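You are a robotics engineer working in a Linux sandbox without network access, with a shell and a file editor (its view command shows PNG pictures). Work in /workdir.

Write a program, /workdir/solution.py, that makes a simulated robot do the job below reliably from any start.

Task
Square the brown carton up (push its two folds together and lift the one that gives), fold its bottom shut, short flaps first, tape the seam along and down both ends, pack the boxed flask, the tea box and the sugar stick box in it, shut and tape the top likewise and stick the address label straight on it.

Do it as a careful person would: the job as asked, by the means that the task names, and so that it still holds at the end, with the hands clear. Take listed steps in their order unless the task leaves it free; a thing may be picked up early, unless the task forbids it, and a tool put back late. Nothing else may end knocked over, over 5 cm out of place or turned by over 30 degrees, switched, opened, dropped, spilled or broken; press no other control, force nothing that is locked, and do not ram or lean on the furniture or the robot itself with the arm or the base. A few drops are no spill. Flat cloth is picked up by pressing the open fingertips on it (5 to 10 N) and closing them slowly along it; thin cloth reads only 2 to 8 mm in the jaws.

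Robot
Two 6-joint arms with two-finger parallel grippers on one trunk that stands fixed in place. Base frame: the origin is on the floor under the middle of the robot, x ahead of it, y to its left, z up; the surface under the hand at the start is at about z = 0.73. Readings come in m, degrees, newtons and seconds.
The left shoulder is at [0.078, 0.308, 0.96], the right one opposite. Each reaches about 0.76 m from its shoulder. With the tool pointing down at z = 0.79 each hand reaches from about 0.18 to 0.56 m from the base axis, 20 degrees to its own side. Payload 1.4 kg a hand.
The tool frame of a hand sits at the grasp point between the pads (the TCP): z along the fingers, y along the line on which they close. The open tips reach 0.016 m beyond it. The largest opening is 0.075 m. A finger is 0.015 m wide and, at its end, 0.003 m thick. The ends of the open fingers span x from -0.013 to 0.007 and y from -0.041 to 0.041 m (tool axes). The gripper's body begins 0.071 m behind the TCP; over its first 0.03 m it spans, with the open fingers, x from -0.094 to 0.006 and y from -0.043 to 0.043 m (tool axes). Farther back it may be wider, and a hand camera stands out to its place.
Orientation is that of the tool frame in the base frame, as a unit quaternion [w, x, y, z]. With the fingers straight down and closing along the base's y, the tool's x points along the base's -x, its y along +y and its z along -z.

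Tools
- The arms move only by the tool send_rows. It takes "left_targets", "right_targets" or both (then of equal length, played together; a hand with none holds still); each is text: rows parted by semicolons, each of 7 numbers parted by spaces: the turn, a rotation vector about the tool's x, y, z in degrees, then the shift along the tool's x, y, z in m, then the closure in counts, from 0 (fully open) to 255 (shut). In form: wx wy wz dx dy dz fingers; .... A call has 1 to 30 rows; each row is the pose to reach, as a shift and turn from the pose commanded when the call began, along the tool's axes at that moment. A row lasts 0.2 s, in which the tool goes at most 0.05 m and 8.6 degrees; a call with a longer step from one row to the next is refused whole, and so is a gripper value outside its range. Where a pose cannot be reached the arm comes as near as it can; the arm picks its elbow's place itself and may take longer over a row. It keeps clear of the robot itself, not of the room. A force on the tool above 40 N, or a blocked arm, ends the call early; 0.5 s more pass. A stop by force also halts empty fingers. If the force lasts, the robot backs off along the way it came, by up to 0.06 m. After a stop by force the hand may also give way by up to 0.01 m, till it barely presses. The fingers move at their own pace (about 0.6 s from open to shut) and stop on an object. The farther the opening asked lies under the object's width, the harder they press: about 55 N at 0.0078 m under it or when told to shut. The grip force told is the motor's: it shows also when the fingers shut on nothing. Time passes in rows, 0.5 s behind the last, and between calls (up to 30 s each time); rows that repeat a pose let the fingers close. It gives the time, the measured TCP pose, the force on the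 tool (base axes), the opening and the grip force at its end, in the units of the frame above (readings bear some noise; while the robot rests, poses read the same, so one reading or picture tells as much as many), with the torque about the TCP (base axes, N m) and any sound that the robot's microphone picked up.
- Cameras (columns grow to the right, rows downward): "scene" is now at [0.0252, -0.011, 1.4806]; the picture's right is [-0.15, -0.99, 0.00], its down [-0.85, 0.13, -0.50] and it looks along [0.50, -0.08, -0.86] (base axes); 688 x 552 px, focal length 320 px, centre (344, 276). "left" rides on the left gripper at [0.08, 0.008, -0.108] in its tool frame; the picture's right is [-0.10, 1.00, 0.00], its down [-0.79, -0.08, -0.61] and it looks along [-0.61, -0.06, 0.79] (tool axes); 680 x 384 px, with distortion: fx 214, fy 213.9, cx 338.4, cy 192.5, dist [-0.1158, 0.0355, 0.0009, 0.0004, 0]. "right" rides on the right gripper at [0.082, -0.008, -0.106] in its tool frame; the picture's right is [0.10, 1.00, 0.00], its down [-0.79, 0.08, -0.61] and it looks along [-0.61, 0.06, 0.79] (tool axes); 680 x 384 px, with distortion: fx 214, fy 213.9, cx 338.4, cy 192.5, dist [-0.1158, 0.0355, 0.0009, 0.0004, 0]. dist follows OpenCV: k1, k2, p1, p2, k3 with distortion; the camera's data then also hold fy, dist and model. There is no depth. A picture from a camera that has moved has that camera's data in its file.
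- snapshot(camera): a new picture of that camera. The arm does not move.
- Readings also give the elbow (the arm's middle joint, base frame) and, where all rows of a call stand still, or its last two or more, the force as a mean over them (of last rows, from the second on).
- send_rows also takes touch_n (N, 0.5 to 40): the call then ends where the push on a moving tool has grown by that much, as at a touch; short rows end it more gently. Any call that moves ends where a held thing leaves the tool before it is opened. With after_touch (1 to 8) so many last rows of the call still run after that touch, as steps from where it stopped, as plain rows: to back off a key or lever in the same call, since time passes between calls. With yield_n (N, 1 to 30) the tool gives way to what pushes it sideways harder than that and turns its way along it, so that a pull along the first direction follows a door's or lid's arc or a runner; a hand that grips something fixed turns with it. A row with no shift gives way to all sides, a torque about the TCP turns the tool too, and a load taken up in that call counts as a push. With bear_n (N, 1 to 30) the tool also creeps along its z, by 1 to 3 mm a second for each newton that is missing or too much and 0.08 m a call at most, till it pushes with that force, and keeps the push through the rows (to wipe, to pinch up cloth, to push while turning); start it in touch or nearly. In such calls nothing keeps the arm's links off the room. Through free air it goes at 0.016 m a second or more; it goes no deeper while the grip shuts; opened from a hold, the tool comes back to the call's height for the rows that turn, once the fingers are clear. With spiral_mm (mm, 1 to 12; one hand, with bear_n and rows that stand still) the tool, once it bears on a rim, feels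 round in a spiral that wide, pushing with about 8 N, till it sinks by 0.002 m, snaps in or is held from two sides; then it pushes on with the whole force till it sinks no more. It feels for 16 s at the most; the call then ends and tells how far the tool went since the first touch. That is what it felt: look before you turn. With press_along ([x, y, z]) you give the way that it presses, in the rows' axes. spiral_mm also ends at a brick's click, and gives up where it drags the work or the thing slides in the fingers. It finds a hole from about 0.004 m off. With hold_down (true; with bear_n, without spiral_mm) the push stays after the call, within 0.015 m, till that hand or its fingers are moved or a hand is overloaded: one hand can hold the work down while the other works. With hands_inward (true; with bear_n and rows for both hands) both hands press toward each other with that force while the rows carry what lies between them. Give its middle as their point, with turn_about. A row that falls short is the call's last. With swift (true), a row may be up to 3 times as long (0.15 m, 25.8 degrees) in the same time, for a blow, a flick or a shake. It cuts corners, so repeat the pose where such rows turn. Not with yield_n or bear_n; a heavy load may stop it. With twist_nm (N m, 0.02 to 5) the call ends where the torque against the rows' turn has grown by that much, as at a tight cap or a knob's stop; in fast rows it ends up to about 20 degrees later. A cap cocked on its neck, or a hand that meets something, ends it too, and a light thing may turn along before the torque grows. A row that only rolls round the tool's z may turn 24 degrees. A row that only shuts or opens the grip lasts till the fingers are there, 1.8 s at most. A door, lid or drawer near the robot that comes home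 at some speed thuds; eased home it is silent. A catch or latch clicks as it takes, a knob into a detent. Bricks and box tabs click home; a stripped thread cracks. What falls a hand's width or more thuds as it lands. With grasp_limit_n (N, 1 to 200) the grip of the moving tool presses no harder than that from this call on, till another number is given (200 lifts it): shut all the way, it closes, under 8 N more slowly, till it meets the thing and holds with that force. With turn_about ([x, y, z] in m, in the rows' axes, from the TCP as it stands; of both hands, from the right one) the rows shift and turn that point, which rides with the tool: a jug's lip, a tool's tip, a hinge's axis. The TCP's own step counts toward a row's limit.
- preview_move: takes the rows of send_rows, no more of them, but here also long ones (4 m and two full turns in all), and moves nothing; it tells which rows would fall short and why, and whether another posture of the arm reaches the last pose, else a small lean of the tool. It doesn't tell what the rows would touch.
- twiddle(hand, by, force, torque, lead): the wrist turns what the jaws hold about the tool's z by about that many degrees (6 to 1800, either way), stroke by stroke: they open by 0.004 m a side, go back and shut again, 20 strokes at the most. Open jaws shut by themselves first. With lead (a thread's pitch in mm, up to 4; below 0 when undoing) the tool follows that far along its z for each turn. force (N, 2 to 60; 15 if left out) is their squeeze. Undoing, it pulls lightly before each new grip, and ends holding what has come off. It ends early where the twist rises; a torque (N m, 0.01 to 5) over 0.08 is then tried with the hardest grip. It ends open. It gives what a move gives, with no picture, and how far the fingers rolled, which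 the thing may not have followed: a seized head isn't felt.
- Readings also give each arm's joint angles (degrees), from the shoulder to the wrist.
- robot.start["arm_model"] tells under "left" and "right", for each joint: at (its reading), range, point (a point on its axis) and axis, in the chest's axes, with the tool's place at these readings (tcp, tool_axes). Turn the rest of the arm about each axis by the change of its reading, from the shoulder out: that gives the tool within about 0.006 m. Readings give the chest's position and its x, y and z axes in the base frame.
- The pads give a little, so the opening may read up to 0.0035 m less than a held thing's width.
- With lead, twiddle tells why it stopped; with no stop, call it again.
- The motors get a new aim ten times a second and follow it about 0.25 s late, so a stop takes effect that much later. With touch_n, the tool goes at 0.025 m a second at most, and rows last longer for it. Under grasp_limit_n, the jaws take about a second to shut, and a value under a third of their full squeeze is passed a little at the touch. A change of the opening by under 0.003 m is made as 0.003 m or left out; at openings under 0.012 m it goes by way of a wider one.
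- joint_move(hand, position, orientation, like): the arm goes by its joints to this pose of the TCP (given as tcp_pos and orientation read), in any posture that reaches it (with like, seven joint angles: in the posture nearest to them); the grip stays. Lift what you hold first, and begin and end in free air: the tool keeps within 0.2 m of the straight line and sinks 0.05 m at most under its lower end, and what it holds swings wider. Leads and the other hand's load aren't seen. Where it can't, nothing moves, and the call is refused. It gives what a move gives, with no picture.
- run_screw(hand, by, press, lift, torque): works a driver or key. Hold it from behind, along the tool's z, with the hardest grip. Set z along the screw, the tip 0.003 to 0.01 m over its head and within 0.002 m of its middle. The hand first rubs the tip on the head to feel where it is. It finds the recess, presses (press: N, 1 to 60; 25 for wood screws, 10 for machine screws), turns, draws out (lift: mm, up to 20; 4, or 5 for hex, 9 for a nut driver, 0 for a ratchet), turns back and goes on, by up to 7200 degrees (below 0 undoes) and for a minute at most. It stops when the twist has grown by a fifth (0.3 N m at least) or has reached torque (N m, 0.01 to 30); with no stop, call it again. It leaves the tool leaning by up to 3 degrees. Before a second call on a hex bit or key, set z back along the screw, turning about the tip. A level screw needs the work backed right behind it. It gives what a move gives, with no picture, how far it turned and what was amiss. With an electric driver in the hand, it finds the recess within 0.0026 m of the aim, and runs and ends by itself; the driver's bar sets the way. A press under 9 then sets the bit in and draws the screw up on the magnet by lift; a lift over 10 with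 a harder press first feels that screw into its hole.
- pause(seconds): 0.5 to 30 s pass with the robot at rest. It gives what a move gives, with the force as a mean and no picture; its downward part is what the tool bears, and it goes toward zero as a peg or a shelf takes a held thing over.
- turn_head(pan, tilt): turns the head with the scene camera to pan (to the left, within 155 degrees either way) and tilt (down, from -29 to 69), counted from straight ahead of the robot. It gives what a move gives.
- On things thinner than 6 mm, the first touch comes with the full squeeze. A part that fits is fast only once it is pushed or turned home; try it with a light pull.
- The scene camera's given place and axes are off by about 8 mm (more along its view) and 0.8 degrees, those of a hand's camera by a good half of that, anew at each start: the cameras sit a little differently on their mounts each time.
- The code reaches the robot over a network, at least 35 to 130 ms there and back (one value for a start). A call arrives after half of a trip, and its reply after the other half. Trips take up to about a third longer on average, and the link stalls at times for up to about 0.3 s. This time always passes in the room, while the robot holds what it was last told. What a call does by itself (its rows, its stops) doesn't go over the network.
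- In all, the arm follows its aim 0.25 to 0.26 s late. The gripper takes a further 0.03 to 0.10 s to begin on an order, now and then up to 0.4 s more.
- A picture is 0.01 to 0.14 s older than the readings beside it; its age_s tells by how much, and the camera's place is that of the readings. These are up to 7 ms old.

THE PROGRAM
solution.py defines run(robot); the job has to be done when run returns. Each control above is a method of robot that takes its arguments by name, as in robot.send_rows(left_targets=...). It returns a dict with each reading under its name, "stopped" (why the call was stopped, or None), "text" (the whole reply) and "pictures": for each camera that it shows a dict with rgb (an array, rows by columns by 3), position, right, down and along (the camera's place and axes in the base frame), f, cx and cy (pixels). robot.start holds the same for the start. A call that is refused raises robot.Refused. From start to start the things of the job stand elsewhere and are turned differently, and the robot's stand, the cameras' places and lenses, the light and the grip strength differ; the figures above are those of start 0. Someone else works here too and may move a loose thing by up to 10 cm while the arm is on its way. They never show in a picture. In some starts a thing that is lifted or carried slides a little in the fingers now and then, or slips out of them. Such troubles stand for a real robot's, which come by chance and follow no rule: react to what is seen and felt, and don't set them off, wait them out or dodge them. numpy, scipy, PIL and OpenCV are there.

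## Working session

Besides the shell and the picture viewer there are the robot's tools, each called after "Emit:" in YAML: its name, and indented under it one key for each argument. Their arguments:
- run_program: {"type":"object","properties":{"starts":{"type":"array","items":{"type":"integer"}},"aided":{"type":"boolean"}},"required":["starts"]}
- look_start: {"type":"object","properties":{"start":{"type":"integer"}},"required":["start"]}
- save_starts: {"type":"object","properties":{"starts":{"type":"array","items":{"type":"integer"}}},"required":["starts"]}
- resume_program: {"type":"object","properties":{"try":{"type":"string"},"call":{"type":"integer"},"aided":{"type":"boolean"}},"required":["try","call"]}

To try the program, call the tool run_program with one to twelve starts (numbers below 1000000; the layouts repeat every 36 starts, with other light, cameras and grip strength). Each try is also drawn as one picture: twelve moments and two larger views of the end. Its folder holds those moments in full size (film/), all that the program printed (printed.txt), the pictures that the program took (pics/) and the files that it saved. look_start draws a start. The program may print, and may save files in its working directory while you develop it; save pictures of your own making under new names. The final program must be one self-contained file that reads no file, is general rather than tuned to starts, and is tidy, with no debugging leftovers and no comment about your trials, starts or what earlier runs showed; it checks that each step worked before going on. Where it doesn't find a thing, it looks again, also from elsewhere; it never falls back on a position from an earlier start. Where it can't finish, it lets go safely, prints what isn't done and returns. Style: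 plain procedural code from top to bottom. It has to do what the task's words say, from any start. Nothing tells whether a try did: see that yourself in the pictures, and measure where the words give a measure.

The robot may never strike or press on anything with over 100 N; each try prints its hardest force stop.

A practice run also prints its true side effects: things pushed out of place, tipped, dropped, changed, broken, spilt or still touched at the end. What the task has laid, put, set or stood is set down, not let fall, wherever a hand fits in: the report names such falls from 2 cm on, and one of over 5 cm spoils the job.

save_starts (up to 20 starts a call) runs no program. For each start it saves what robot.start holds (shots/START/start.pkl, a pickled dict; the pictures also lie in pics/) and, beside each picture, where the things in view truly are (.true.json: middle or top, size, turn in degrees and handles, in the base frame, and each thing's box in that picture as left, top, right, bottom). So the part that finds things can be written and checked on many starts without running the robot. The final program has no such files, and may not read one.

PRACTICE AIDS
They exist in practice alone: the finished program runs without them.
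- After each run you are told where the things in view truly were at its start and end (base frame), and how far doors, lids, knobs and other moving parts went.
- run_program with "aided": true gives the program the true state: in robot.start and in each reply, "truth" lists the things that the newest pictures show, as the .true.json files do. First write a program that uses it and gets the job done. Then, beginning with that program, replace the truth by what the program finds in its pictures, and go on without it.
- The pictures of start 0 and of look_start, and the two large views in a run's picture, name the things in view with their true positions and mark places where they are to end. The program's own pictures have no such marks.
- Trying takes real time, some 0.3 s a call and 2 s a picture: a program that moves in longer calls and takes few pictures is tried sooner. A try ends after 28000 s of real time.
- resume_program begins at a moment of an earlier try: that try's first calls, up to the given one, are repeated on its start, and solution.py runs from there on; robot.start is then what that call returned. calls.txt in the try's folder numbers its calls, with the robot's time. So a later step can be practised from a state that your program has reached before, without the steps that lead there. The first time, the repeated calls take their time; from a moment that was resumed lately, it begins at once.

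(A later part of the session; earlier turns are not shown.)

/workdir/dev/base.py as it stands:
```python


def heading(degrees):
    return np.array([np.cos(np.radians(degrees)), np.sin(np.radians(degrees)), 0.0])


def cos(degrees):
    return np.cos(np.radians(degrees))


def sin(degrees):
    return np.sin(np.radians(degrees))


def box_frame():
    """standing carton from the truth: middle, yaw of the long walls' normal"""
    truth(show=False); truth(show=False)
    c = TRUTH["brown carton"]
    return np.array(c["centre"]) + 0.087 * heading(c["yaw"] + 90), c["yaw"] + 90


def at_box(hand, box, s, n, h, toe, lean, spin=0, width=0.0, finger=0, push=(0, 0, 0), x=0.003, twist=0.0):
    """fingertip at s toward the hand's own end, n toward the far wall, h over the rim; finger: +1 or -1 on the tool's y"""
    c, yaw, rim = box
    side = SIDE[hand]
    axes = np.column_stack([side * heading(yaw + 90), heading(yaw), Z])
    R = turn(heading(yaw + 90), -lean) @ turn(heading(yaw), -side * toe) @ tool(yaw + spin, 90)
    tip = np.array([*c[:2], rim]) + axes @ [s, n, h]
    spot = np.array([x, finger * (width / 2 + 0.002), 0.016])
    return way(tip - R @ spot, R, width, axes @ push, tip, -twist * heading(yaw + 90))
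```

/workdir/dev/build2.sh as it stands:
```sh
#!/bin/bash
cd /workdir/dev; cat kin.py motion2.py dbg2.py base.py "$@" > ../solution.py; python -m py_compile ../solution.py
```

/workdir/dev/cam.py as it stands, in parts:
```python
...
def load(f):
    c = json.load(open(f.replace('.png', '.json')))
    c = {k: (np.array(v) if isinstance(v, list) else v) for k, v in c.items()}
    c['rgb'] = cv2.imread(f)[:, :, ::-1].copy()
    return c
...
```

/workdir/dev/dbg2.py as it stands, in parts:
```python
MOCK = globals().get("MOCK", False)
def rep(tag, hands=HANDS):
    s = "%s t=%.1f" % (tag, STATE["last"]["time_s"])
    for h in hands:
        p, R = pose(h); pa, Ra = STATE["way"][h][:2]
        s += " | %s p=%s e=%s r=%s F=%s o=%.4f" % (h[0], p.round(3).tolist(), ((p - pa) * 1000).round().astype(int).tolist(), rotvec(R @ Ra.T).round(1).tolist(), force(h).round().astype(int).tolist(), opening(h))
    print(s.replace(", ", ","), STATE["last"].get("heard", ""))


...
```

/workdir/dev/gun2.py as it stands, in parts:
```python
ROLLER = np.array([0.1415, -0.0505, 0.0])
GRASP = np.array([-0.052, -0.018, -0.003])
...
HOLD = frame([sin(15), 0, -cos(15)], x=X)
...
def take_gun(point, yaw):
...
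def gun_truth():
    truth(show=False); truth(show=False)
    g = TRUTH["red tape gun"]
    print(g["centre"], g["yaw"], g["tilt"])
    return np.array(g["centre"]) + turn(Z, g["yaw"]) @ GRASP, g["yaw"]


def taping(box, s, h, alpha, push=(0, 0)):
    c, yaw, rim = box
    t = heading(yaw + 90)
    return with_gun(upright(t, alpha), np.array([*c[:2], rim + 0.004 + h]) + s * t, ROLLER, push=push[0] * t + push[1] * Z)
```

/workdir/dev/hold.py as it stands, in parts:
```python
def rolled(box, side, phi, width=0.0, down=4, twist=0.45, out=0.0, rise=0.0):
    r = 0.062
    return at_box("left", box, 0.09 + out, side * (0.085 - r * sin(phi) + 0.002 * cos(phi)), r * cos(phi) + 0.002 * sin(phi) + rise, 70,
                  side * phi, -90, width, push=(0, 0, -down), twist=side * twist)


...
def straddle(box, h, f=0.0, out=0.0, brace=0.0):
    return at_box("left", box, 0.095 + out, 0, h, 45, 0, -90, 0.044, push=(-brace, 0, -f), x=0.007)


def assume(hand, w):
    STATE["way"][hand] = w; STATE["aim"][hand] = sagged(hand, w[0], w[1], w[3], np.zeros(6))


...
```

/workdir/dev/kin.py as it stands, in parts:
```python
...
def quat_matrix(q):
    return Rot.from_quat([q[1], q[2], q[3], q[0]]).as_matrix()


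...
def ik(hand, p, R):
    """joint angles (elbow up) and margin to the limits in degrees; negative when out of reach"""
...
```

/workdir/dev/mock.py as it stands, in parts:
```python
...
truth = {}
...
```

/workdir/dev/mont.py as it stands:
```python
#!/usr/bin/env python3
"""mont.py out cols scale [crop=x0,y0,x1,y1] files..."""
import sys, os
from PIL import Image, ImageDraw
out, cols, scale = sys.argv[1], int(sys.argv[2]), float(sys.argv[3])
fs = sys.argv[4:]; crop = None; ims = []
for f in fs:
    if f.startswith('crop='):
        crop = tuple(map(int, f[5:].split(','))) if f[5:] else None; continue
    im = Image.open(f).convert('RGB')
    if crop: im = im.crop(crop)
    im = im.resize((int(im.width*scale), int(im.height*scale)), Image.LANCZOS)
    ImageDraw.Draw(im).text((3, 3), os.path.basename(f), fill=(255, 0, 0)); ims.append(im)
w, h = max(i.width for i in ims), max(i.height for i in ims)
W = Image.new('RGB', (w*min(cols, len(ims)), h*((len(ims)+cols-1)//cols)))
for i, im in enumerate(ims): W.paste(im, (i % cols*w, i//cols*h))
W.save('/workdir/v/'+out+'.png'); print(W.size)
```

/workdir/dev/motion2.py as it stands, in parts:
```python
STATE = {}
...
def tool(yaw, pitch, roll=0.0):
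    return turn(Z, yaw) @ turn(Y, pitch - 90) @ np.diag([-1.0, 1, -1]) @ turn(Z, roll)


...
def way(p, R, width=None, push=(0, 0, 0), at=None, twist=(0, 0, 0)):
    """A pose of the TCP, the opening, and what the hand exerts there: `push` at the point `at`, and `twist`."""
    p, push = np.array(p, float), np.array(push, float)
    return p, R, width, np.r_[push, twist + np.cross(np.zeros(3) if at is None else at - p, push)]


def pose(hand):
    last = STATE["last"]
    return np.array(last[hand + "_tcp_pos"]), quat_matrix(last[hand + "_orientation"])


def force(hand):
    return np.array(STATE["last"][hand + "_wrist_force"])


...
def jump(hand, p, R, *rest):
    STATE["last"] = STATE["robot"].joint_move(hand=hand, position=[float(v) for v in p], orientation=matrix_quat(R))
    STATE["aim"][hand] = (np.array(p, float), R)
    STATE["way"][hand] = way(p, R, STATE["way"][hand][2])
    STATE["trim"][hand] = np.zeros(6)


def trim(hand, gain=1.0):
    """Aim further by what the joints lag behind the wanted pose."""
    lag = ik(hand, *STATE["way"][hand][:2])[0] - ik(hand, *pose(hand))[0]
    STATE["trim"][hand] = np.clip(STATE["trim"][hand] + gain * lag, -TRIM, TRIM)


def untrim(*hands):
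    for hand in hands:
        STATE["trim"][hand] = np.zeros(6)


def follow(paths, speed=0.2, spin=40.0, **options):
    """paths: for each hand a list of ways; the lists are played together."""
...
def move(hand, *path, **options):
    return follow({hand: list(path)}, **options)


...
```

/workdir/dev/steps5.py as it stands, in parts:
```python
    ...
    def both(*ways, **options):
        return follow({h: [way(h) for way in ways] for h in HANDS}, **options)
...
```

```bash
cd /workdir/dev
cat > t.py <<'E'
exec(open('kin.py').read())
import pickle, glob
import matplotlib
E
python -c "import matplotlib" 2>&1; cat > t.py <<'E'
exec(open('kin.py').read())
import pickle, glob
for run in ['005_start25','010_start29','012_start22','051_start22','059_start22']:
    try: L = pickle.load(open('../runs/%s/log.pkl' % run, 'rb'))
    except Exception as e: print(run, e); continue
    L = L[0] if isinstance(L, tuple) else L
    print(run, len(L))
    prev = {}
    for r, aim in L[:16]:
        for h in ('left', 'right'):
            q = ik(h, np.array(r[h + '_tcp_pos']), quat_matrix(r[h + '_orientation']))[0]
            qa = ik(h, *aim[h][:2])[0]
            if h in prev and np.abs(qa - prev[h]).max() > 0.5:
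                print(h[0], 'dq', (qa - prev[h]).round(0), 'lag', (qa - q).round(2))
            prev[h] = qa
E
python t.py | cut -c1-150
```

```text
Traceback (most recent call last):
  File "<string>", line 1, in <module>
    import matplotlib
ModuleNotFoundError: No module named 'matplotlib'
005_start25 [Errno 2] No such file or directory: '../runs/005_start25/log.pkl'
010_start29 14
l dq [ 0.  5. -1. -4.  0.  0.] lag [-0.09  2.52  0.32  0.85  1.5  -0.72]
r dq [ 0.  4.  0. -4.  0.  0.] lag [-0.08  1.76 -0.12 -1.13  0.15 -0.1 ]
l dq [ 2. -4. -0.  3. -0.  1.] lag [ 0.04 -0.5   0.42  0.29  0.    0.09]
r dq [ 3. -4.  5.  0. -2.  3.] lag [ 0.37 -0.21  0.11  1.01 -0.7   0.31]
l dq [ 2.  0. -0. -0.  1.  1.] lag [ 0.53 -0.05 -0.05  0.44  0.48 -0.12]
r dq [  3. -16.   2.  10.  -0.   4.] lag [ 0.36 -0.88  0.07  0.81 -0.81  0.37]
l dq [ 1. -0. -0. -1. -1.  0.] lag [ 0.47 -0.13 -0.15 -0.17 -0.39  0.06]
r dq [ 1.  0.  0.  1. -1.  0.] lag [ 0.45 -0.11 -0.1   1.25 -0.97  0.29]
l dq [ 1. -0. -0. -1. -1.  0.] lag [ 0.14 -0.35  0.   -0.4  -0.26  0.21]
r dq [ 1.  0.  0.  1. -1.  0.] lag [ 0.31  0.24  0.01  1.08 -1.11  0.23]
l dq [ 1. -0. -0. -1. -1.  0.] lag [ 0.2  -0.37 -0.29 -0.46 -0.38  0.09]
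r dq [ 1.  0.  0.  1. -1.  0.] lag [ 0.09  0.1   0.25  0.63 -0.99  0.47]
l dq [-3.  1.  1.  5.  4. -2.] lag [-0.88  0.9   0.73  4.31  4.15 -1.36]
r dq [  5. -12.   9. -12.   4.   9.] lag [ 0.44 -1.19  0.52  1.42 -1.47  0.98]
r dq [ 7. -8.  6. -7.  1. 11.] lag [ 2.25 -0.44  0.85  4.58 -5.21  1.91]
r dq [ 7. -4.  5. -8.  2.  9.] lag [ 2.31 -0.25  0.84  5.57 -8.44  3.03]
r dq [ 7. -2.  5. -9.  3.  9.] lag [ 5.07  1.06  1.94  3.06 -9.    4.59]
r dq [ 6.  0.  4. -9.  3.  7.] lag [  7.43   1.97   2.5    6.46 -13.3    7.89]
r dq [-32.  37. -76.  69.  -7. -44.] lag [-1.17  3.86 -8.19  5.81 -0.38 -1.77]
l dq [-14. -27.   8.  24.  -9. -11.] lag [-0.15 -0.44 -0.39  0.47 -0.25 -0.11]
012_start22 35
l dq [ -30.   -9.   -7.    4.  -12. -115.] lag [ 0.15 -0.17 -0.57  0.07 -0.26  0.18]
l dq [  0.  10.   6. -16.   0.  -0.] lag [ 0.24  2.51  0.46 -2.8  -0.28  0.14]
l dq [  0. -10.  -6.  16.   0.   0.] lag [ 0.29 -0.16 -0.42  0.39 -0.24  0.2 ]
l dq [ 29.  32. -32.   8.  12.  95.] lag [-0.07  0.35  0.46 -0.46  0.03  0.04]
l dq [ -3. -18.  14.   0.  -1. -23.] lag [0. 0. 0. 0. 0. 0.]
l dq [-12.  -8.  36. -33.  -9. -58.] lag [ 0.07 -0.01  0.01 -0.14 -0.12 -0.15]
l dq [  0. -12.  -6.  18.   0.  -0.] lag [ 0.27 -0.03 -0.21 -0.01  0.27  0.25]
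l dq [ 26.  55. -66. -23.  -7.  -7.] lag [-0.06  0.43  0.01 -0.09 -0.14 -0.06]
l dq [-26. -50.  73. -24.   7.   7.] lag [-0.05 -0.92  0.19 -1.09  0.03 -0.19]
l dq [  0.  15.   2. -17.   0.  -0.] lag [-0.03  0.63 -0.05  0.58 -0.17 -0.08]
051_start22 9
r dq [ -4.  -7.  11.  19.  -6. -60.] lag [-0.39 -0.21 -0.86  1.39 -1.59  0.09]
r dq [ 0. -8. -7. 15.  1. -0.] lag [-0.17 -0.73 -0.08  0.11 -0.56 -0.05]
r dq [ -6.  14.   1. -16.  10. 174.] lag [-0.03  0.74 -0.55  0.28 -0.03  0.04]
r dq [  0. -10.  -7.  18.  -3.   0.] lag [ 0.02 -1.51 -0.71  2.47 -2.9   0.02]
r dq [ 24. -59.  43. -69. -14. -76.] lag [ 0.13 -1.36 -1.7  -5.11 -0.74 -0.56]
r dq [ 14.  -6.  18. -15.  13.   4.] lag [-0.01 -1.34 -1.07 -5.59 -0.11 -0.42]
059_start22 10
r dq [ -31.   48.  -14.  -31.    7. -123.] lag [ 0.08  0.26 -0.13  0.09  0.17  0.03]
r dq [ -4.  -7.  11.  19.  -6. -60.] lag [-0.43 -0.14 -0.83  1.33 -1.48  0.06]
r dq [ 0. -8. -7. 15.  1. -0.] lag [-0.15 -0.22 -0.83  0.78 -0.42 -0.21]
l dq [ 19. -15.  38. -42.  63.  21.] lag [-0.56  1.    0.51  2.69 -1.83  0.03]
r dq [ -6.  14.   1. -16.  10. 174.] lag [-0.04  0.41  0.15 -0.29  0.23  0.23]
r dq [  0. -10.  -7.  18.  -3.   0.] lag [-0.1  -1.33 -0.72  2.29 -2.3  -0.  ]
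r dq [  8. -13.  12. -16.  -4. -12.] lag [0. 0. 0. 0. 0. 0.]
```

```bash
cd /workdir/dev; sed -n '132,147p' ../runs/059_start22/calls.txt; cat > hold2.py <<'E'


def across(box, s, h, f=0.0):
    """right hand's long edge laid across the seam"""
    c, yaw, rim = box
    R = tool(yaw, 46)
    seam = np.array([*c[:2], rim + 0.004 + h]) + s * heading(yaw + 90)
    return way(seam + 0.035 * heading(yaw) - R @ [-0.013, 0, 0.016], R, 0.0, -f * Z, seam)


def steady(box, h, f=0.0, brace=0.0):
    c, yaw, rim = box
    R = tool(yaw - 135, 50)
    tip = np.array([*c[:2], rim + 0.004 + h]) - 0.04 * heading(yaw + 90) + 0.052 * heading(yaw)
    return way(tip - R @ [-0.013, 0, 0.016], R, 0.0, -f * Z + brace * heading(yaw + 90), tip)


def hand_over2(box):
    jump("right", *across(box, -0.02, 0.09))
    move("right", across(box, -0.02, 0.03), speed=0.08, grasp_limit_n=200); trim("right")
    follow({"right": [across(box, -0.02, 0.02), across(box, -0.02, 0.016, 8)], "left": [rolled(box, -1, 77), rolled(box, -1, 77, 0, 1, 0.1)]}, speed=0.06); rep("both"); truth()
    move("left", rolled(box, -1, 77, 0.014, 0, 0, 0, 0.005), rolled(box, -1, 77, 0.014, 0, 0, 0, 0.005), rolled(box, -1, 77, 0.014, 0, 0, 0.07, 0.01), speed=0.08); truth()
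    move("right", across(box, -0.02, 0.0, 13), speed=0.06); rep("flat", ["right"]); truth()
    c, yaw = box_frame(); box = (c, yaw, box[2])
    move("left", straddle(box, 0.05, 0, 0.06), straddle(box, 0.04), straddle(box, 0.012), speed=0.1)
    follow({"left": [straddle(box, 0.004), straddle(box, 0.004, 15)], "right": [across(box, -0.02, 0, 13), across(box, -0.02, 0, 0)]}, speed=0.05)
    untrim("right")
    move("right", across(box, -0.02, 0.05), across(box, -0.12, 0.12), speed=0.1); rep("held"); truth()
    return box
E
cat > ex28.py <<'E'


def main(robot):
    c, yaw = box_frame(); print(c, yaw)
    box = (c, yaw, 0.917)
    assume("left", rolled(box, -1, 77, down=2))
    p, a = gun_truth()
    robot.turn_head(pan=-10, tilt=58)
    box = hand_over2(box)
    if MOCK: p, a = [0.40, -0.55], 65
    take_gun(p, a)
    c, yaw = box_frame(); print(c, yaw)
    box = (c, yaw, 0.917)
    move("right", taping(box, -0.24, 0.0, 0), taping(box, -0.17, -0.06, 0), speed=0.15); rep("before", ["right"])
    gun_truth()
E
./build2.sh hold.py hold2.py gun2.py ex28.py; python mock.py ../runs/059_start22
```

```text
132 177.5 s snapshot
133 177.6 s snapshot
134 181.1 s send_rows
135 182.3 s turn_head
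136 182.4 s snapshot
137 182.6 s snapshot
138 184.1 s joint_move
139 185.7 s send_rows
140 186.7 s send_rows
141 189.8 s send_rows
142 192.2 s send_rows
143 196.6 s send_rows
144 196.7 s snapshot
145 196.8 s snapshot
146 198.7 s joint_move
147 200.3 s send_rows
dry run ok
```

Emit:
resume_program:
  try: "059_start22"
  call: 143
  aided: true

```text
start 22: the program ran to its end; ended at 230 s after 28 calls; force stops 0; side effects: wp carton back bottom is still touched; wp carton front bottom is still touched; wp gun is still touched; picture: runs/062_start22/film.png
truly, at the start (base frame, m): brown carton middle [0.445, -0.163, 0.732], turned -85.0 degrees; boxed flask middle [0.38, 0.192, 0.757], turned -95.0 degrees; brown carton inside top [0.401, -0.167, 0.818], turned -85.0 degrees; tea box middle [0.498, 0.166, 0.751], turned -114.0 degrees; sugar stick box middle [0.627, 0.003, 0.747], turned 144.0 degrees; address label middle [0.614, 0.207, 0.805], turned -104.0 degrees; brown carton left bottom flap middle [0.353, -0.136, 0.739], turned to 0.0 degrees (shut 90.0, open 0.0); brown carton front bottom flap middle [0.352, -0.171, 0.732], turned to 0.0 degrees (shut 90.0, open 0.0); brown carton left wall middle [0.442, -0.128, 0.739], turned to 2.0 degrees (shut 90.0, open 0.0); brown carton back bottom flap middle [0.366, -0.34, 0.742], turned to 0.0 degrees (shut 90.0, open 0.0); brown carton left top flap middle [0.532, -0.12, 0.739], turned to 0.0 degrees (shut 90.0, open 0.0); brown carton back wall middle [0.459, -0.332, 0.742], turned to 178.0 degrees (shut 90.0, open 0.0); brown carton front top flap middle [0.539, -0.155, 0.732], turned to 0.0 degrees (shut 90.0, open 0.0); brown carton back top flap middle [0.553, -0.324,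 0.742], turned to 0.0 degrees (shut 90.0, open 0.0)
truly, at the end (base frame, m): brown carton middle [0.407, -0.158, 0.866], turned -30.0 degrees; boxed flask middle [0.392, 0.387, 0.757], turned 174.0 degrees; brown carton inside top [0.45, -0.083, 0.911], turned -30.0 degrees; address label middle [0.608, 0.232, 0.805], turned -118.0 degrees; brown carton left bottom flap middle [0.384, -0.047, 0.913], turned to 90.0 degrees (shut 90.0, open 0.0); brown carton left wall middle [0.347, -0.024, 0.866], turned to 87.7 degrees (shut 90.0, open 0.0); red tape gun middle [0.629, -0.213, 0.992], turned -166.0 degrees; brown carton front bottom flap middle [0.428, -0.121, 0.917], turned to 90.3 degrees (shut 90.0, open 0.0); brown carton back bottom flap middle [0.477, -0.049, 0.918], turned to 88.7 degrees (shut 90.0, open 0.0); brown carton left top flap middle [0.347, -0.024, 0.776], turned to 0.0 degrees (shut 90.0, open 0.0); brown carton back wall middle [0.499, -0.011, 0.866], turned to 92.3 degrees (shut 90.0, open 0.0); brown carton right bottom flap middle [0.522, -0.123, 0.913], turned to 90.0 degrees (shut 90.0, open 0.0); brown carton right wall middle [0.559, -0.145, 0.866], turned to 87.7 degrees (shut 90.0, open 0.0); brown carton front top flap middle [0.406, -0.16, 0.773], turned to -2.8 degrees (shut 90.0, open 0.0); leaflet middle [0.856, -0.125, 0.863], turned -82.0 degrees; label feeder middle [0.631, 0.22, 0.767], turned -118.0 degrees
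truly, parts that move: brown carton left bottom flap turns from 90 (shut) to 0 (open) degrees: 0 at the start, 0 to 90 on the way, 90 at the end; brown carton front bottom flap turns from 90 (shut) to 0 (open) degrees: 0 at the start, 0 to 90.3 on the way, 90.3 at the end; brown carton left wall turns from 90 (shut) to 0 (open) degrees: 2 at the start, 2 to 90.2 on the way, 87.7 at the end; brown carton back bottom flap turns from 90 (shut) to 0 (open) degrees: 0 at the start, 0 to 90.3 on the way, 88.7 at the end; brown carton left top flap turns from 90 (shut) to 0 (open) degrees: 0 at the start, 0 to 0 on the way, 0 at the end; brown carton back wall turns from 90 (shut) to 0 (open) degrees: 178 at the start, 89.8 to 178 on the way, 92.3 at the end; brown carton front top flap turns from 90 (shut) to 0 (open) degrees: 0 at the start, -3.1 to 2.4 on the way, -2.8 at the end; brown carton back top flap turns from 90 (shut) to 0 (open) degrees: 0 at the start, 0 to 0 on the way, 0 at the end
[ 0.4419 -0.1007  0.869 ] 55.0
[0.408, -0.491, 0.759] 66.0 0
both t=203.3 | l p=[0.349,-0.055,0.94] e=[2,0,5] r=[-1.5,0.9,1.9] F=[1,-1,5] o=0.0028 | r p=[0.467,-0.099,0.938] e=[0,1,-1] r=[0.1,-0.4,0.2] F=[3,1,7] o=0.0000 
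   T: kb=90 fb=73 ft=2 lb=90 lw=89 rb=90 ([0.394, -0.172, 0.868], -34.0, 90)
   T: kb=89 fb=70 ft=1 lb=89 lw=88 rb=89 ([0.393, -0.171, 0.866], -34.0, 90)
flat t=207.1 | r p=[0.47,-0.098,0.934] e=[3,3,11] r=[1.4,-1.4,0.1] F=[-1,1,17] o=0.0000 
   T: kb=90 fb=71 lb=90 lw=88 rb=90 ([0.395, -0.168, 0.866], -34.0, 90)
held t=217.3 | l p=[0.344,-0.042,0.93] e=[-15,-3,-7] r=[-0.3,3.1,0.0] F=[-1,0,14] o=0.0437 | r p=[0.55,-0.151,1.043] e=[-1,0,0] r=[0.0,-0.1,-0.2] F=[-5,-1,-3] o=0.0000 
   T: kb=89 fb=90 ft=-3 lb=90 lw=88 rb=90 ([0.397, -0.165, 0.866], -34.0, 90)
grip t=221.7 | r p=[0.403,-0.548,0.76] e=[0,-2,4] r=[-0.2,-0.2,-0.2] F=[0,0,0] o=0.0218 
[ 0.4456 -0.0939  0.866 ] 56.0
before t=229.7 | r p=[0.614,-0.201,1.047] e=[-1,4,-7] r=[-0.1,1.3,-0.1] F=[8,-1,-2] o=0.0218 
[0.629, -0.213, 0.992] -166.0 89
```

```bash
cd /workdir/dev; tail -4 ../runs/062_start22/calls.txt
cat > ex29.py <<'E'


def main(robot):
    c, yaw = box_frame(); print(c, yaw)
    box = (c, yaw, 0.917)
    T = lambda *a: taping(box, *a)
    assume("left", straddle(box, 0.004, 15)); assume("right", T(-0.17, -0.06, 0))
    def show(tag, cam="right"):
        rep(tag, ["right"]); truth(cam)
        p, R = pose("right"); G = R @ HOLD.T; r = p + G @ (ROLLER - GRASP) - [*c[:2], 0.921]
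        print("    roller s,n,h", np.round([r @ heading(yaw + 90), r @ heading(yaw), r[2]], 3))
    move("right", T(-0.15, -0.06, 0), speed=0.04); trim("right")
    follow({"right": [T(-0.1355, -0.06, 0), T(-0.1355, -0.06, 0, (6, 0))], "left": [straddle(box, 0.004, 15), straddle(box, 0.004, 16, 0, 2)]}, speed=0.04); show("wall")
    move("right", T(-0.1355, -0.008, 0, (6, 1)), speed=0.04); show("up")
    follow({"right": [T(-0.137, -0.006, 0), T(-0.137, 0.012, 0), T(-0.13, 0.024, 5), T(-0.112, 0.024, 8)], "left": [straddle(box, 0.004, 15)]}, speed=0.05); show("over")
    move("right", T(-0.112, 0.012, 8), T(-0.11, 0.012, 8, (0, -7)), speed=0.04); show("landed")
    move("right", T(-0.02, 0.012, 8, (1, -8)), speed=0.04); show("along")
    move("left", straddle(box, 0.004, 0), straddle(box, 0.04, 0, 0.01), steady(box, 0.04), speed=0.1) if False else None
    move("left", straddle(box, 0.004, 0), straddle(box, 0.04, 0, 0.02), at_box("left", box, 0.1, 0.14, 0.06, 45, 0, -90, 0), speed=0.1); show("left out", "scene")
    move("right", T(0.05, 0.012, 25, (1, -8)), T(0.112, 0.012, 42, (1, -8)), speed=0.04); show("along", "scene")
E
./build2.sh hold.py hold2.py gun2.py ex29.py; python mock.py ../runs/062_start22
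```

```text
168 223.9 s snapshot
169 229.7 s send_rows
170 229.8 s snapshot
171 229.9 s snapshot
dry run ok
```

Emit:
resume_program:
  try: "062_start22"
  call: 169
  aided: true

```text
start 22: the program ran to its end; ended at 258 s after 18 calls; force stops 0; side effects: wp carton front bottom is still touched; wp gun is still touched; picture: runs/063_start22/film.png
truly, at the start (base frame, m): brown carton middle [0.445, -0.163, 0.732], turned -85.0 degrees; boxed flask middle [0.38, 0.192, 0.757], turned -95.0 degrees; brown carton inside top [0.401, -0.167, 0.818], turned -85.0 degrees; tea box middle [0.498, 0.166, 0.751], turned -114.0 degrees; sugar stick box middle [0.627, 0.003, 0.747], turned 144.0 degrees; address label middle [0.614, 0.207, 0.805], turned -104.0 degrees; brown carton left bottom flap middle [0.353, -0.136, 0.739], turned to 0.0 degrees (shut 90.0, open 0.0); brown carton front bottom flap middle [0.352, -0.171, 0.732], turned to 0.0 degrees (shut 90.0, open 0.0); brown carton left wall middle [0.442, -0.128, 0.739], turned to 2.0 degrees (shut 90.0, open 0.0); brown carton back bottom flap middle [0.366, -0.34, 0.742], turned to 0.0 degrees (shut 90.0, open 0.0); brown carton left top flap middle [0.532, -0.12, 0.739], turned to 0.0 degrees (shut 90.0, open 0.0); brown carton back wall middle [0.459, -0.332, 0.742], turned to 178.0 degrees (shut 90.0, open 0.0); brown carton front top flap middle [0.539, -0.155, 0.732], turned to 0.0 degrees (shut 90.0, open 0.0); brown carton back top flap middle [0.553, -0.324, 0.742], turned to 0.0 degrees (shut 90.0, open 0.0)
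truly, at the end (base frame, m): brown carton middle [0.405, 0.085, 0.868], turned -38.0 degrees; boxed flask middle [0.392, 0.387, 0.757], turned 174.0 degrees; brown carton inside top [0.458, 0.154, 0.912], turned -38.0 degrees; sugar stick box middle [0.49, 0.306, 0.747], turned -178.0 degrees; brown carton front bottom flap middle [0.405, 0.084, 0.961], turned to -1.3 degrees (shut 90.0, open 0.0); red tape gun middle [0.282, 0.015, 0.993], turned -42.0 degrees; brown carton back bottom flap middle [0.491, 0.195, 0.945], turned to 51.8 degrees (shut 90.0, open 0.0); brown carton left bottom flap middle [0.396, 0.202, 0.917], turned to 87.3 degrees (shut 90.0, open 0.0); brown carton left wall middle [0.362, 0.229, 0.869], turned to 89.8 degrees (shut 90.0, open 0.0); brown carton back wall middle [0.511, 0.223, 0.868], turned to 90.2 degrees (shut 90.0, open 0.0); brown carton front top flap middle [0.403, 0.085, 0.774], turned to -2.4 degrees (shut 90.0, open 0.0); brown carton left top flap middle [0.361, 0.229, 0.779], turned to -0.0 degrees (shut 90.0, open 0.0); brown carton back top flap middle [0.51, 0.222, 0.774], turned to 1.7 degrees (shut 90.0, open 0.0)
truly, parts that move: brown carton left bottom flap turns from 90 (shut) to 0 (open) degrees: 0 at the start, 0 to 90 on the way, 87.3 at the end; brown carton front bottom flap turns from 90 (shut) to 0 (open) degrees: 0 at the start, -1.3 to 90.3 on the way, -1.3 at the end; brown carton left wall turns from 90 (shut) to 0 (open) degrees: 2 at the start, 2 to 89.9 on the way, 89.8 at the end; brown carton back bottom flap turns from 90 (shut) to 0 (open) degrees: 0 at the start, 0 to 90.3 on the way, 51.8 at the end; brown carton left top flap turns from 90 (shut) to 0 (open) degrees: 0 at the start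, 0 to 0 on the way, -0 at the end; brown carton back wall turns from 90 (shut) to 0 (open) degrees: 178 at the start, 90.1 to 178 on the way, 90.2 at the end; brown carton front top flap turns from 90 (shut) to 0 (open) degrees: 0 at the start, -3.1 to 2.4 on the way, -2.4 at the end; brown carton back top flap turns from 90 (shut) to 0 (open) degrees: 0 at the start, -1.5 to 3.8 on the way, 1.7 at the end
[ 0.4505 -0.0827  0.866 ] 60.0
wall t=234.3 | r p=[0.592,-0.167,1.044] e=[-5,-3,-10] r=[0.3,1.4,-1.1] F=[11,-2,-2] o=0.0218 
   T: kb=88 fb=90 ft=-2 lb=90 lw=87 rb=90 ([0.407, -0.159, 0.866], -30.0, 90)
    roller s,n,h [-0.128 -0.006 -0.069]
up t=236.7 | r p=[0.593,-0.166,1.093] e=[-4,-2,-14] r=[0.7,1.3,-1.1] F=[6,-4,-6] o=0.0218 rip
   T: kb=88 fb=90 ft=-2 lb=90 lw=87 rb=90 ([0.407, -0.159, 0.867], -30.0, 90)
    roller s,n,h [-0.127 -0.003 -0.021]
over t=240.2 | r p=[0.558,-0.14,1.136] e=[5,-2,-6] r=[-1.5,-1.5,-1.5] F=[7,-1,0] o=0.0218 
   T: kb=89 fb=90 ft=-1 lb=90 lw=87 rb=90 ([0.406, -0.16, 0.866], -30.0, 90)
    roller s,n,h [-0.124 -0.001  0.018]
landed t=242.7 | r p=[0.564,-0.154,1.086] e=[12,-16,-43] r=[-5.0,1.6,-4.0] F=[0,-1,-5] o=0.0218 
   T: kb=89 fb=90 ft=-1 lb=90 lw=87 rb=90 ([0.406, -0.16, 0.866], -30.0, 90)
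    roller s,n,h [-0.131 -0.025 -0.03 ]
along t=246.0 | r p=[0.514,-0.125,1.101] e=[40,-32,-28] r=[-9.4,-5.7,-8.7] F=[11,-6,-1] o=0.0224 
   T: kb=89 fb=90 ft=-1 lb=90 lw=87 rb=90 ([0.394, -0.152, 0.877], -30.0, 90)
    roller s,n,h [-0.102 -0.028 -0.013]
left out t=250.1 | r p=[0.458,-0.091,1.066] e=[-16,2,-63] r=[-3.8,13.8,-1.8] F=[2,0,-3] o=0.0218 snap
   T: kb=51 kt=1 fb=-1 ft=-2 lb=87 lw=89 rb=87 ([0.405, 0.085, 0.868], -38.0, 90)
    roller s,n,h [ 0.03  -0.04  -0.043]
along t=257.9 | r p=[0.239,0.047,1.032] e=[-25,18,-66] r=[-9.8,11.3,1.8] F=[-1,-2,-5] o=0.0218 
   T: kb=51 kt=1 fb=-1 ft=-2 lb=87 lw=89 rb=87 ([0.405, 0.085, 0.868], -38.0, 90)
    roller s,n,h [ 0.156 -0.035 -0.057]
```

```bash
cd /workdir; ls runs/063_start22/pics | grep png | tail -12; python dev/mont.py out 2 1.1 $(ls runs/063_start22/pics/*right.png | tail -5 | head -4)
```

```text
212_scene.png
213_scene.png
216_right.png
218_right.png
220_right.png
223_right.png
225_right.png
227_scene.png
230_scene.png
(1496, 844)
```

View /workdir/v/out.png

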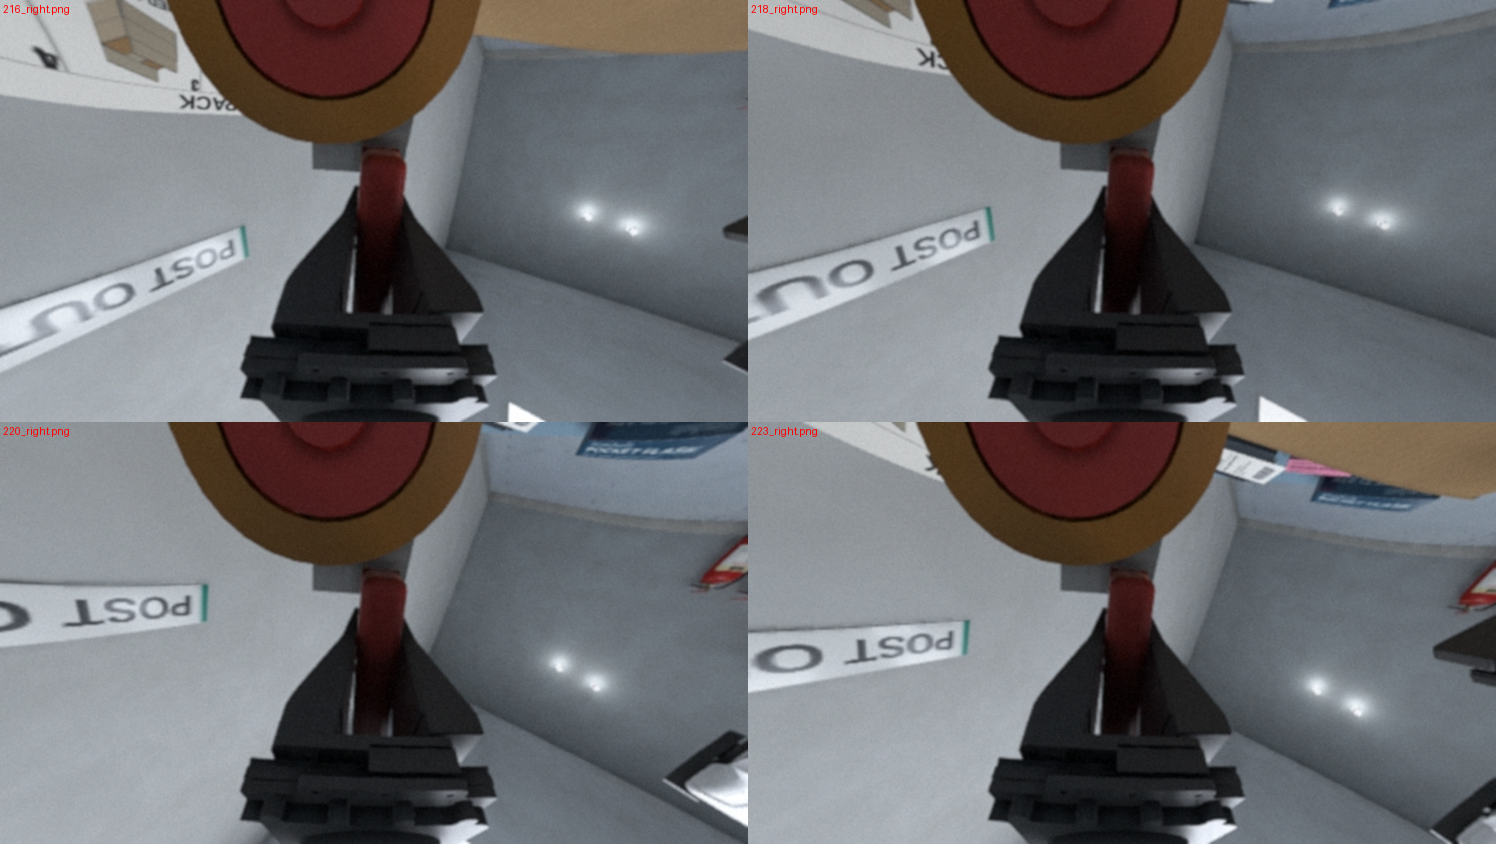

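```bash
cd /workdir/dev
cat > ex29.py <<'E'


def main(robot):
    c, yaw = box_frame(); print(c, yaw)
    box = (c, yaw, 0.917)
    T = lambda *a: taping(box, *a)
    assume("left", straddle(box, 0.004, 15)); assume("right", T(-0.17, -0.06, 0))
    def roller():
        p, R = pose("right"); G = R @ HOLD.T; r = p + G @ (ROLLER - GRASP) - [*c[:2], 0.921]
        return np.array([r @ heading(yaw + 90), r @ heading(yaw), r[2]])
    def show(tag, cam="left"):
        print(tag, roller().round(3), force("right").round(), STATE["last"].get("heard", ""))
        if cam: truth(cam)
    move("right", T(-0.15, -0.06, 0), speed=0.04); trim("right"); show("before")
    follow({"right": [T(-0.1355, -0.06, 0), T(-0.1355, -0.06, 0, (6, 0))], "left": [straddle(box, 0.004, 15), straddle(box, 0.004, 16, 0, 2)]}, speed=0.04); show("wall", None)
    wall = roller()[0]
    move("right", T(wall, -0.005, 3, (5, 1.5)), speed=0.04); show("up")
    h = -0.005
    while h < 0.04 and roller()[0] < wall + 0.014:
        h += 0.004
        move("right", T(wall, h, 6, (4, 1.5)), speed=0.04); show("step %.3f" % h, None)
    s, _, top = roller()
    show("over")
    move("right", T(s + 0.002, top, 8, (2, -7)), speed=0.06); show("landed")
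    top = roller()[2]
    move("right", T(-0.02, top, 8, (1.5, -8)), speed=0.04); show("along")
    move("left", straddle(box, 0.004, 0), straddle(box, 0.04, 0, 0.02), at_box("left", box, 0.1, 0.14, 0.06, 45, 0, -90, 0), speed=0.1); show("left out", "scene")
    move("right", T(0.04, top, 25, (1.5, -8)), T(0.105, top, 42, (1.5, -8)), speed=0.04); show("along", "scene")
E
./build2.sh hold.py hold2.py gun2.py ex29.py; python mock.py ../runs/062_start22
```

```text
dry run ok
```

Emit:
resume_program:
  try: "062_start22"
  call: 169
  aided: true

```text
start 22: the program ran to its end; ended at 258 s after 23 calls; force stops 0; side effects: wp gun is still touched; picture: runs/064_start22/film.png
truly, at the start (base frame, m): brown carton middle [0.445, -0.163, 0.732], turned -85.0 degrees; boxed flask middle [0.38, 0.192, 0.757], turned -95.0 degrees; brown carton inside top [0.401, -0.167, 0.818], turned -85.0 degrees; tea box middle [0.498, 0.166, 0.751], turned -114.0 degrees; sugar stick box middle [0.627, 0.003, 0.747], turned 144.0 degrees; address label middle [0.614, 0.207, 0.805], turned -104.0 degrees; brown carton left bottom flap middle [0.353, -0.136, 0.739], turned to 0.0 degrees (shut 90.0, open 0.0); brown carton front bottom flap middle [0.352, -0.171, 0.732], turned to 0.0 degrees (shut 90.0, open 0.0); brown carton left wall middle [0.442, -0.128, 0.739], turned to 2.0 degrees (shut 90.0, open 0.0); brown carton back bottom flap middle [0.366, -0.34, 0.742], turned to 0.0 degrees (shut 90.0, open 0.0); brown carton left top flap middle [0.532, -0.12, 0.739], turned to 0.0 degrees (shut 90.0, open 0.0); brown carton back wall middle [0.459, -0.332, 0.742], turned to 178.0 degrees (shut 90.0, open 0.0); brown carton front top flap middle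 [0.539, -0.155, 0.732], turned to 0.0 degrees (shut 90.0, open 0.0); brown carton back top flap middle [0.553, -0.324, 0.742], turned to 0.0 degrees (shut 90.0, open 0.0)
truly, at the end (base frame, m): brown carton middle [0.401, -0.158, 0.871], turned -29.0 degrees; boxed flask middle [0.392, 0.387, 0.757], turned 174.0 degrees; brown carton inside top [0.442, -0.082, 0.915], turned -29.0 degrees; tea box middle [0.491, 0.168, 0.751], turned -120.0 degrees; sugar stick box middle [0.491, 0.302, 0.747], turned 177.0 degrees; address label middle [0.608, 0.232, 0.805], turned -118.0 degrees; red tape gun middle [0.304, 0.028, 1.068], turned -33.0 degrees; brown carton back bottom flap middle [0.468, -0.047, 0.922], turned to 89.5 degrees (shut 90.0, open 0.0); brown carton left bottom flap middle [0.375, -0.046, 0.915], turned to 90.0 degrees (shut 90.0, open 0.0); brown carton back wall middle [0.491, -0.01, 0.871], turned to 92.0 degrees (shut 90.0, open 0.0); brown carton left wall middle [0.34, -0.024, 0.866], turned to 88.0 degrees (shut 90.0, open 0.0); brown carton front bottom flap middle [0.42, -0.12, 0.921], turned to 90.2 degrees (shut 90.0, open 0.0); brown carton right bottom flap middle [0.514, -0.121, 0.921], turned to 90.0 degrees (shut 90.0, open 0.0); brown carton back top flap middle [0.494, -0.012, 0.777], turned to 1.0 degrees (shut 90.0, open 0.0); brown carton left top flap middle [0.343, -0.026, 0.776], turned to 0.0 degrees (shut 90.0, open 0.0); brown carton front top flap middle [0.404, -0.16, 0.777], turned to -0.4 degrees (shut 90.0, open 0.0)
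truly, parts that move: brown carton left bottom flap turns from 90 (shut) to 0 (open) degrees: 0 at the start, 0 to 90 on the way, 90 at the end; brown carton front bottom flap turns from 90 (shut) to 0 (open) degrees: 0 at the start, 0 to 90.3 on the way, 90.2 at the end; brown carton left wall turns from 90 (shut) to 0 (open) degrees: 2 at the start, 2 to 88 on the way, 88 at the end; brown carton back bottom flap turns from 90 (shut) to 0 (open) degrees: 0 at the start, 0 to 89.5 on the way, 89.5 at the end; brown carton left top flap turns from 90 (shut) to 0 (open) degrees: 0 at the start, 0 to 0 on the way, 0 at the end; brown carton back wall turns from 90 (shut) to 0 (open) degrees: 178 at the start, 92 to 178 on the way, 92 at the end; brown carton front top flap turns from 90 (shut) to 0 (open) degrees: 0 at the start, -2.8 to 0 on the way, -0.4 at the end; brown carton back top flap turns from 90 (shut) to 0 (open) degrees: 0 at the start, 0 to 3.6 on the way, 1 at the end
[ 0.4505 -0.0827  0.866 ] 60.0
before [-0.148 -0.026 -0.066] [ 3. -1. -3.] 
   T: kb=88 kt=3 fb=90 ft=-2 lb=90 lw=87 rb=90 ([0.407, -0.159, 0.866], -30.0, 90)
wall [-0.128 -0.005 -0.07 ] [ 4. -3. -3.] 
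up [-0.128 -0.001 -0.016] [13. -4. -2.] rip
   T: kb=88 kt=3 fb=90 ft=-2 lb=90 lw=87 rb=90 ([0.407, -0.158, 0.867], -30.0, 90)
step -0.001 [-0.129 -0.    -0.008] [11. -4. -2.] 
step 0.003 [-0.129 -0.001 -0.007] [ 2. -2. -7.] 
step 0.007 [-0.129 -0.001 -0.002] [ 3. -3. -5.] 
step 0.011 [-0.125 -0.     0.005] [ 4. -2. -4.] rip
step 0.015 [-0.122 -0.     0.01 ] [ 2. -2. -3.] 
step 0.019 [-0.07   0.003  0.013] [ 1.  0. -2.] 
over [-0.07   0.003  0.013] [ 1.  0. -2.] 
   T: kb=89 kt=2 fb=90 ft=-2 lb=90 lw=88 rb=90 ([0.407, -0.159, 0.866], -29.0, 90)
landed [-0.028  0.     0.011] [3. 0. 7.] snap, rip
   T: kb=89 kt=2 fb=90 ft=-2 lb=90 lw=88 rb=90 ([0.407, -0.159, 0.866], -29.0, 90)
along [0.003 0.009 0.01 ] [ 2. -0.  7.] rip
   T: kb=89 kt=2 fb=90 ft=-2 lb=90 lw=88 rb=90 ([0.407, -0.159, 0.866], -29.0, 90)
left out [0.004 0.009 0.01 ] [ 1. -1.  5.] 
   T: kb=89 kt=2 fb=90 ft=-2 lb=90 lw=88 ([0.407, -0.159, 0.866], -29.0, 90)
along [0.13  0.017 0.009] [ 1. -0.  4.] snap
   T: kb=89 kt=1 fb=90 lb=90 lw=88 rb=90 ([0.401, -0.158, 0.871], -29.0, 90)
```

```bash
cd /workdir; ls runs/064_start22/pics | grep png | tail -12; python - <<'E'
import pickle
L,S=pickle.load(open('runs/064_start22/log.pkl','rb'))
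for r,a in L: print(r['time_s'], r.get('heard'), r['right_wrist_force'])
E
python dev/mont.py out 2 1.1 $(ls runs/064_start22/pics/*left.png | tail -5 | sed -n '1p;3,5p'); cp v/out.png v/a.png;  python dev/mont.py out 2 2.4 crop=190,130,520,400 $(ls runs/064_start22/pics/*scene.png | tail -2)
```

```text
212_scene.png
213_scene.png
215_left.png
218_left.png
225_left.png
228_left.png
230_left.png
232_scene.png
235_scene.png
231.1 None [3.3, -0.6, -3.3]
234.4 None [3.6, -2.9, -3.3]
236.8 rip [13.0, -4.2, -2.3]
237.9 None [11.0, -4.1, -1.8]
238.8 None [1.8, -2.5, -7.2]
239.6 None [2.9, -2.9, -4.8]
240.4 rip [3.8, -1.5, -4.4]
241.2 None [2.0, -2.4, -3.1]
242.0 None [0.7, 0.2, -2.5]
244.1 snap, rip [3.3, 0.0, 7.1]
246.0 rip [2.0, -0.5, 6.7]
249.9 None [1.4, -0.8, 5.3]
253.8 rip [-0.5, -1.3, 3.9]
257.6 snap [0.6, -0.3, 3.7]
(1496, 844)
(1584, 648)
```

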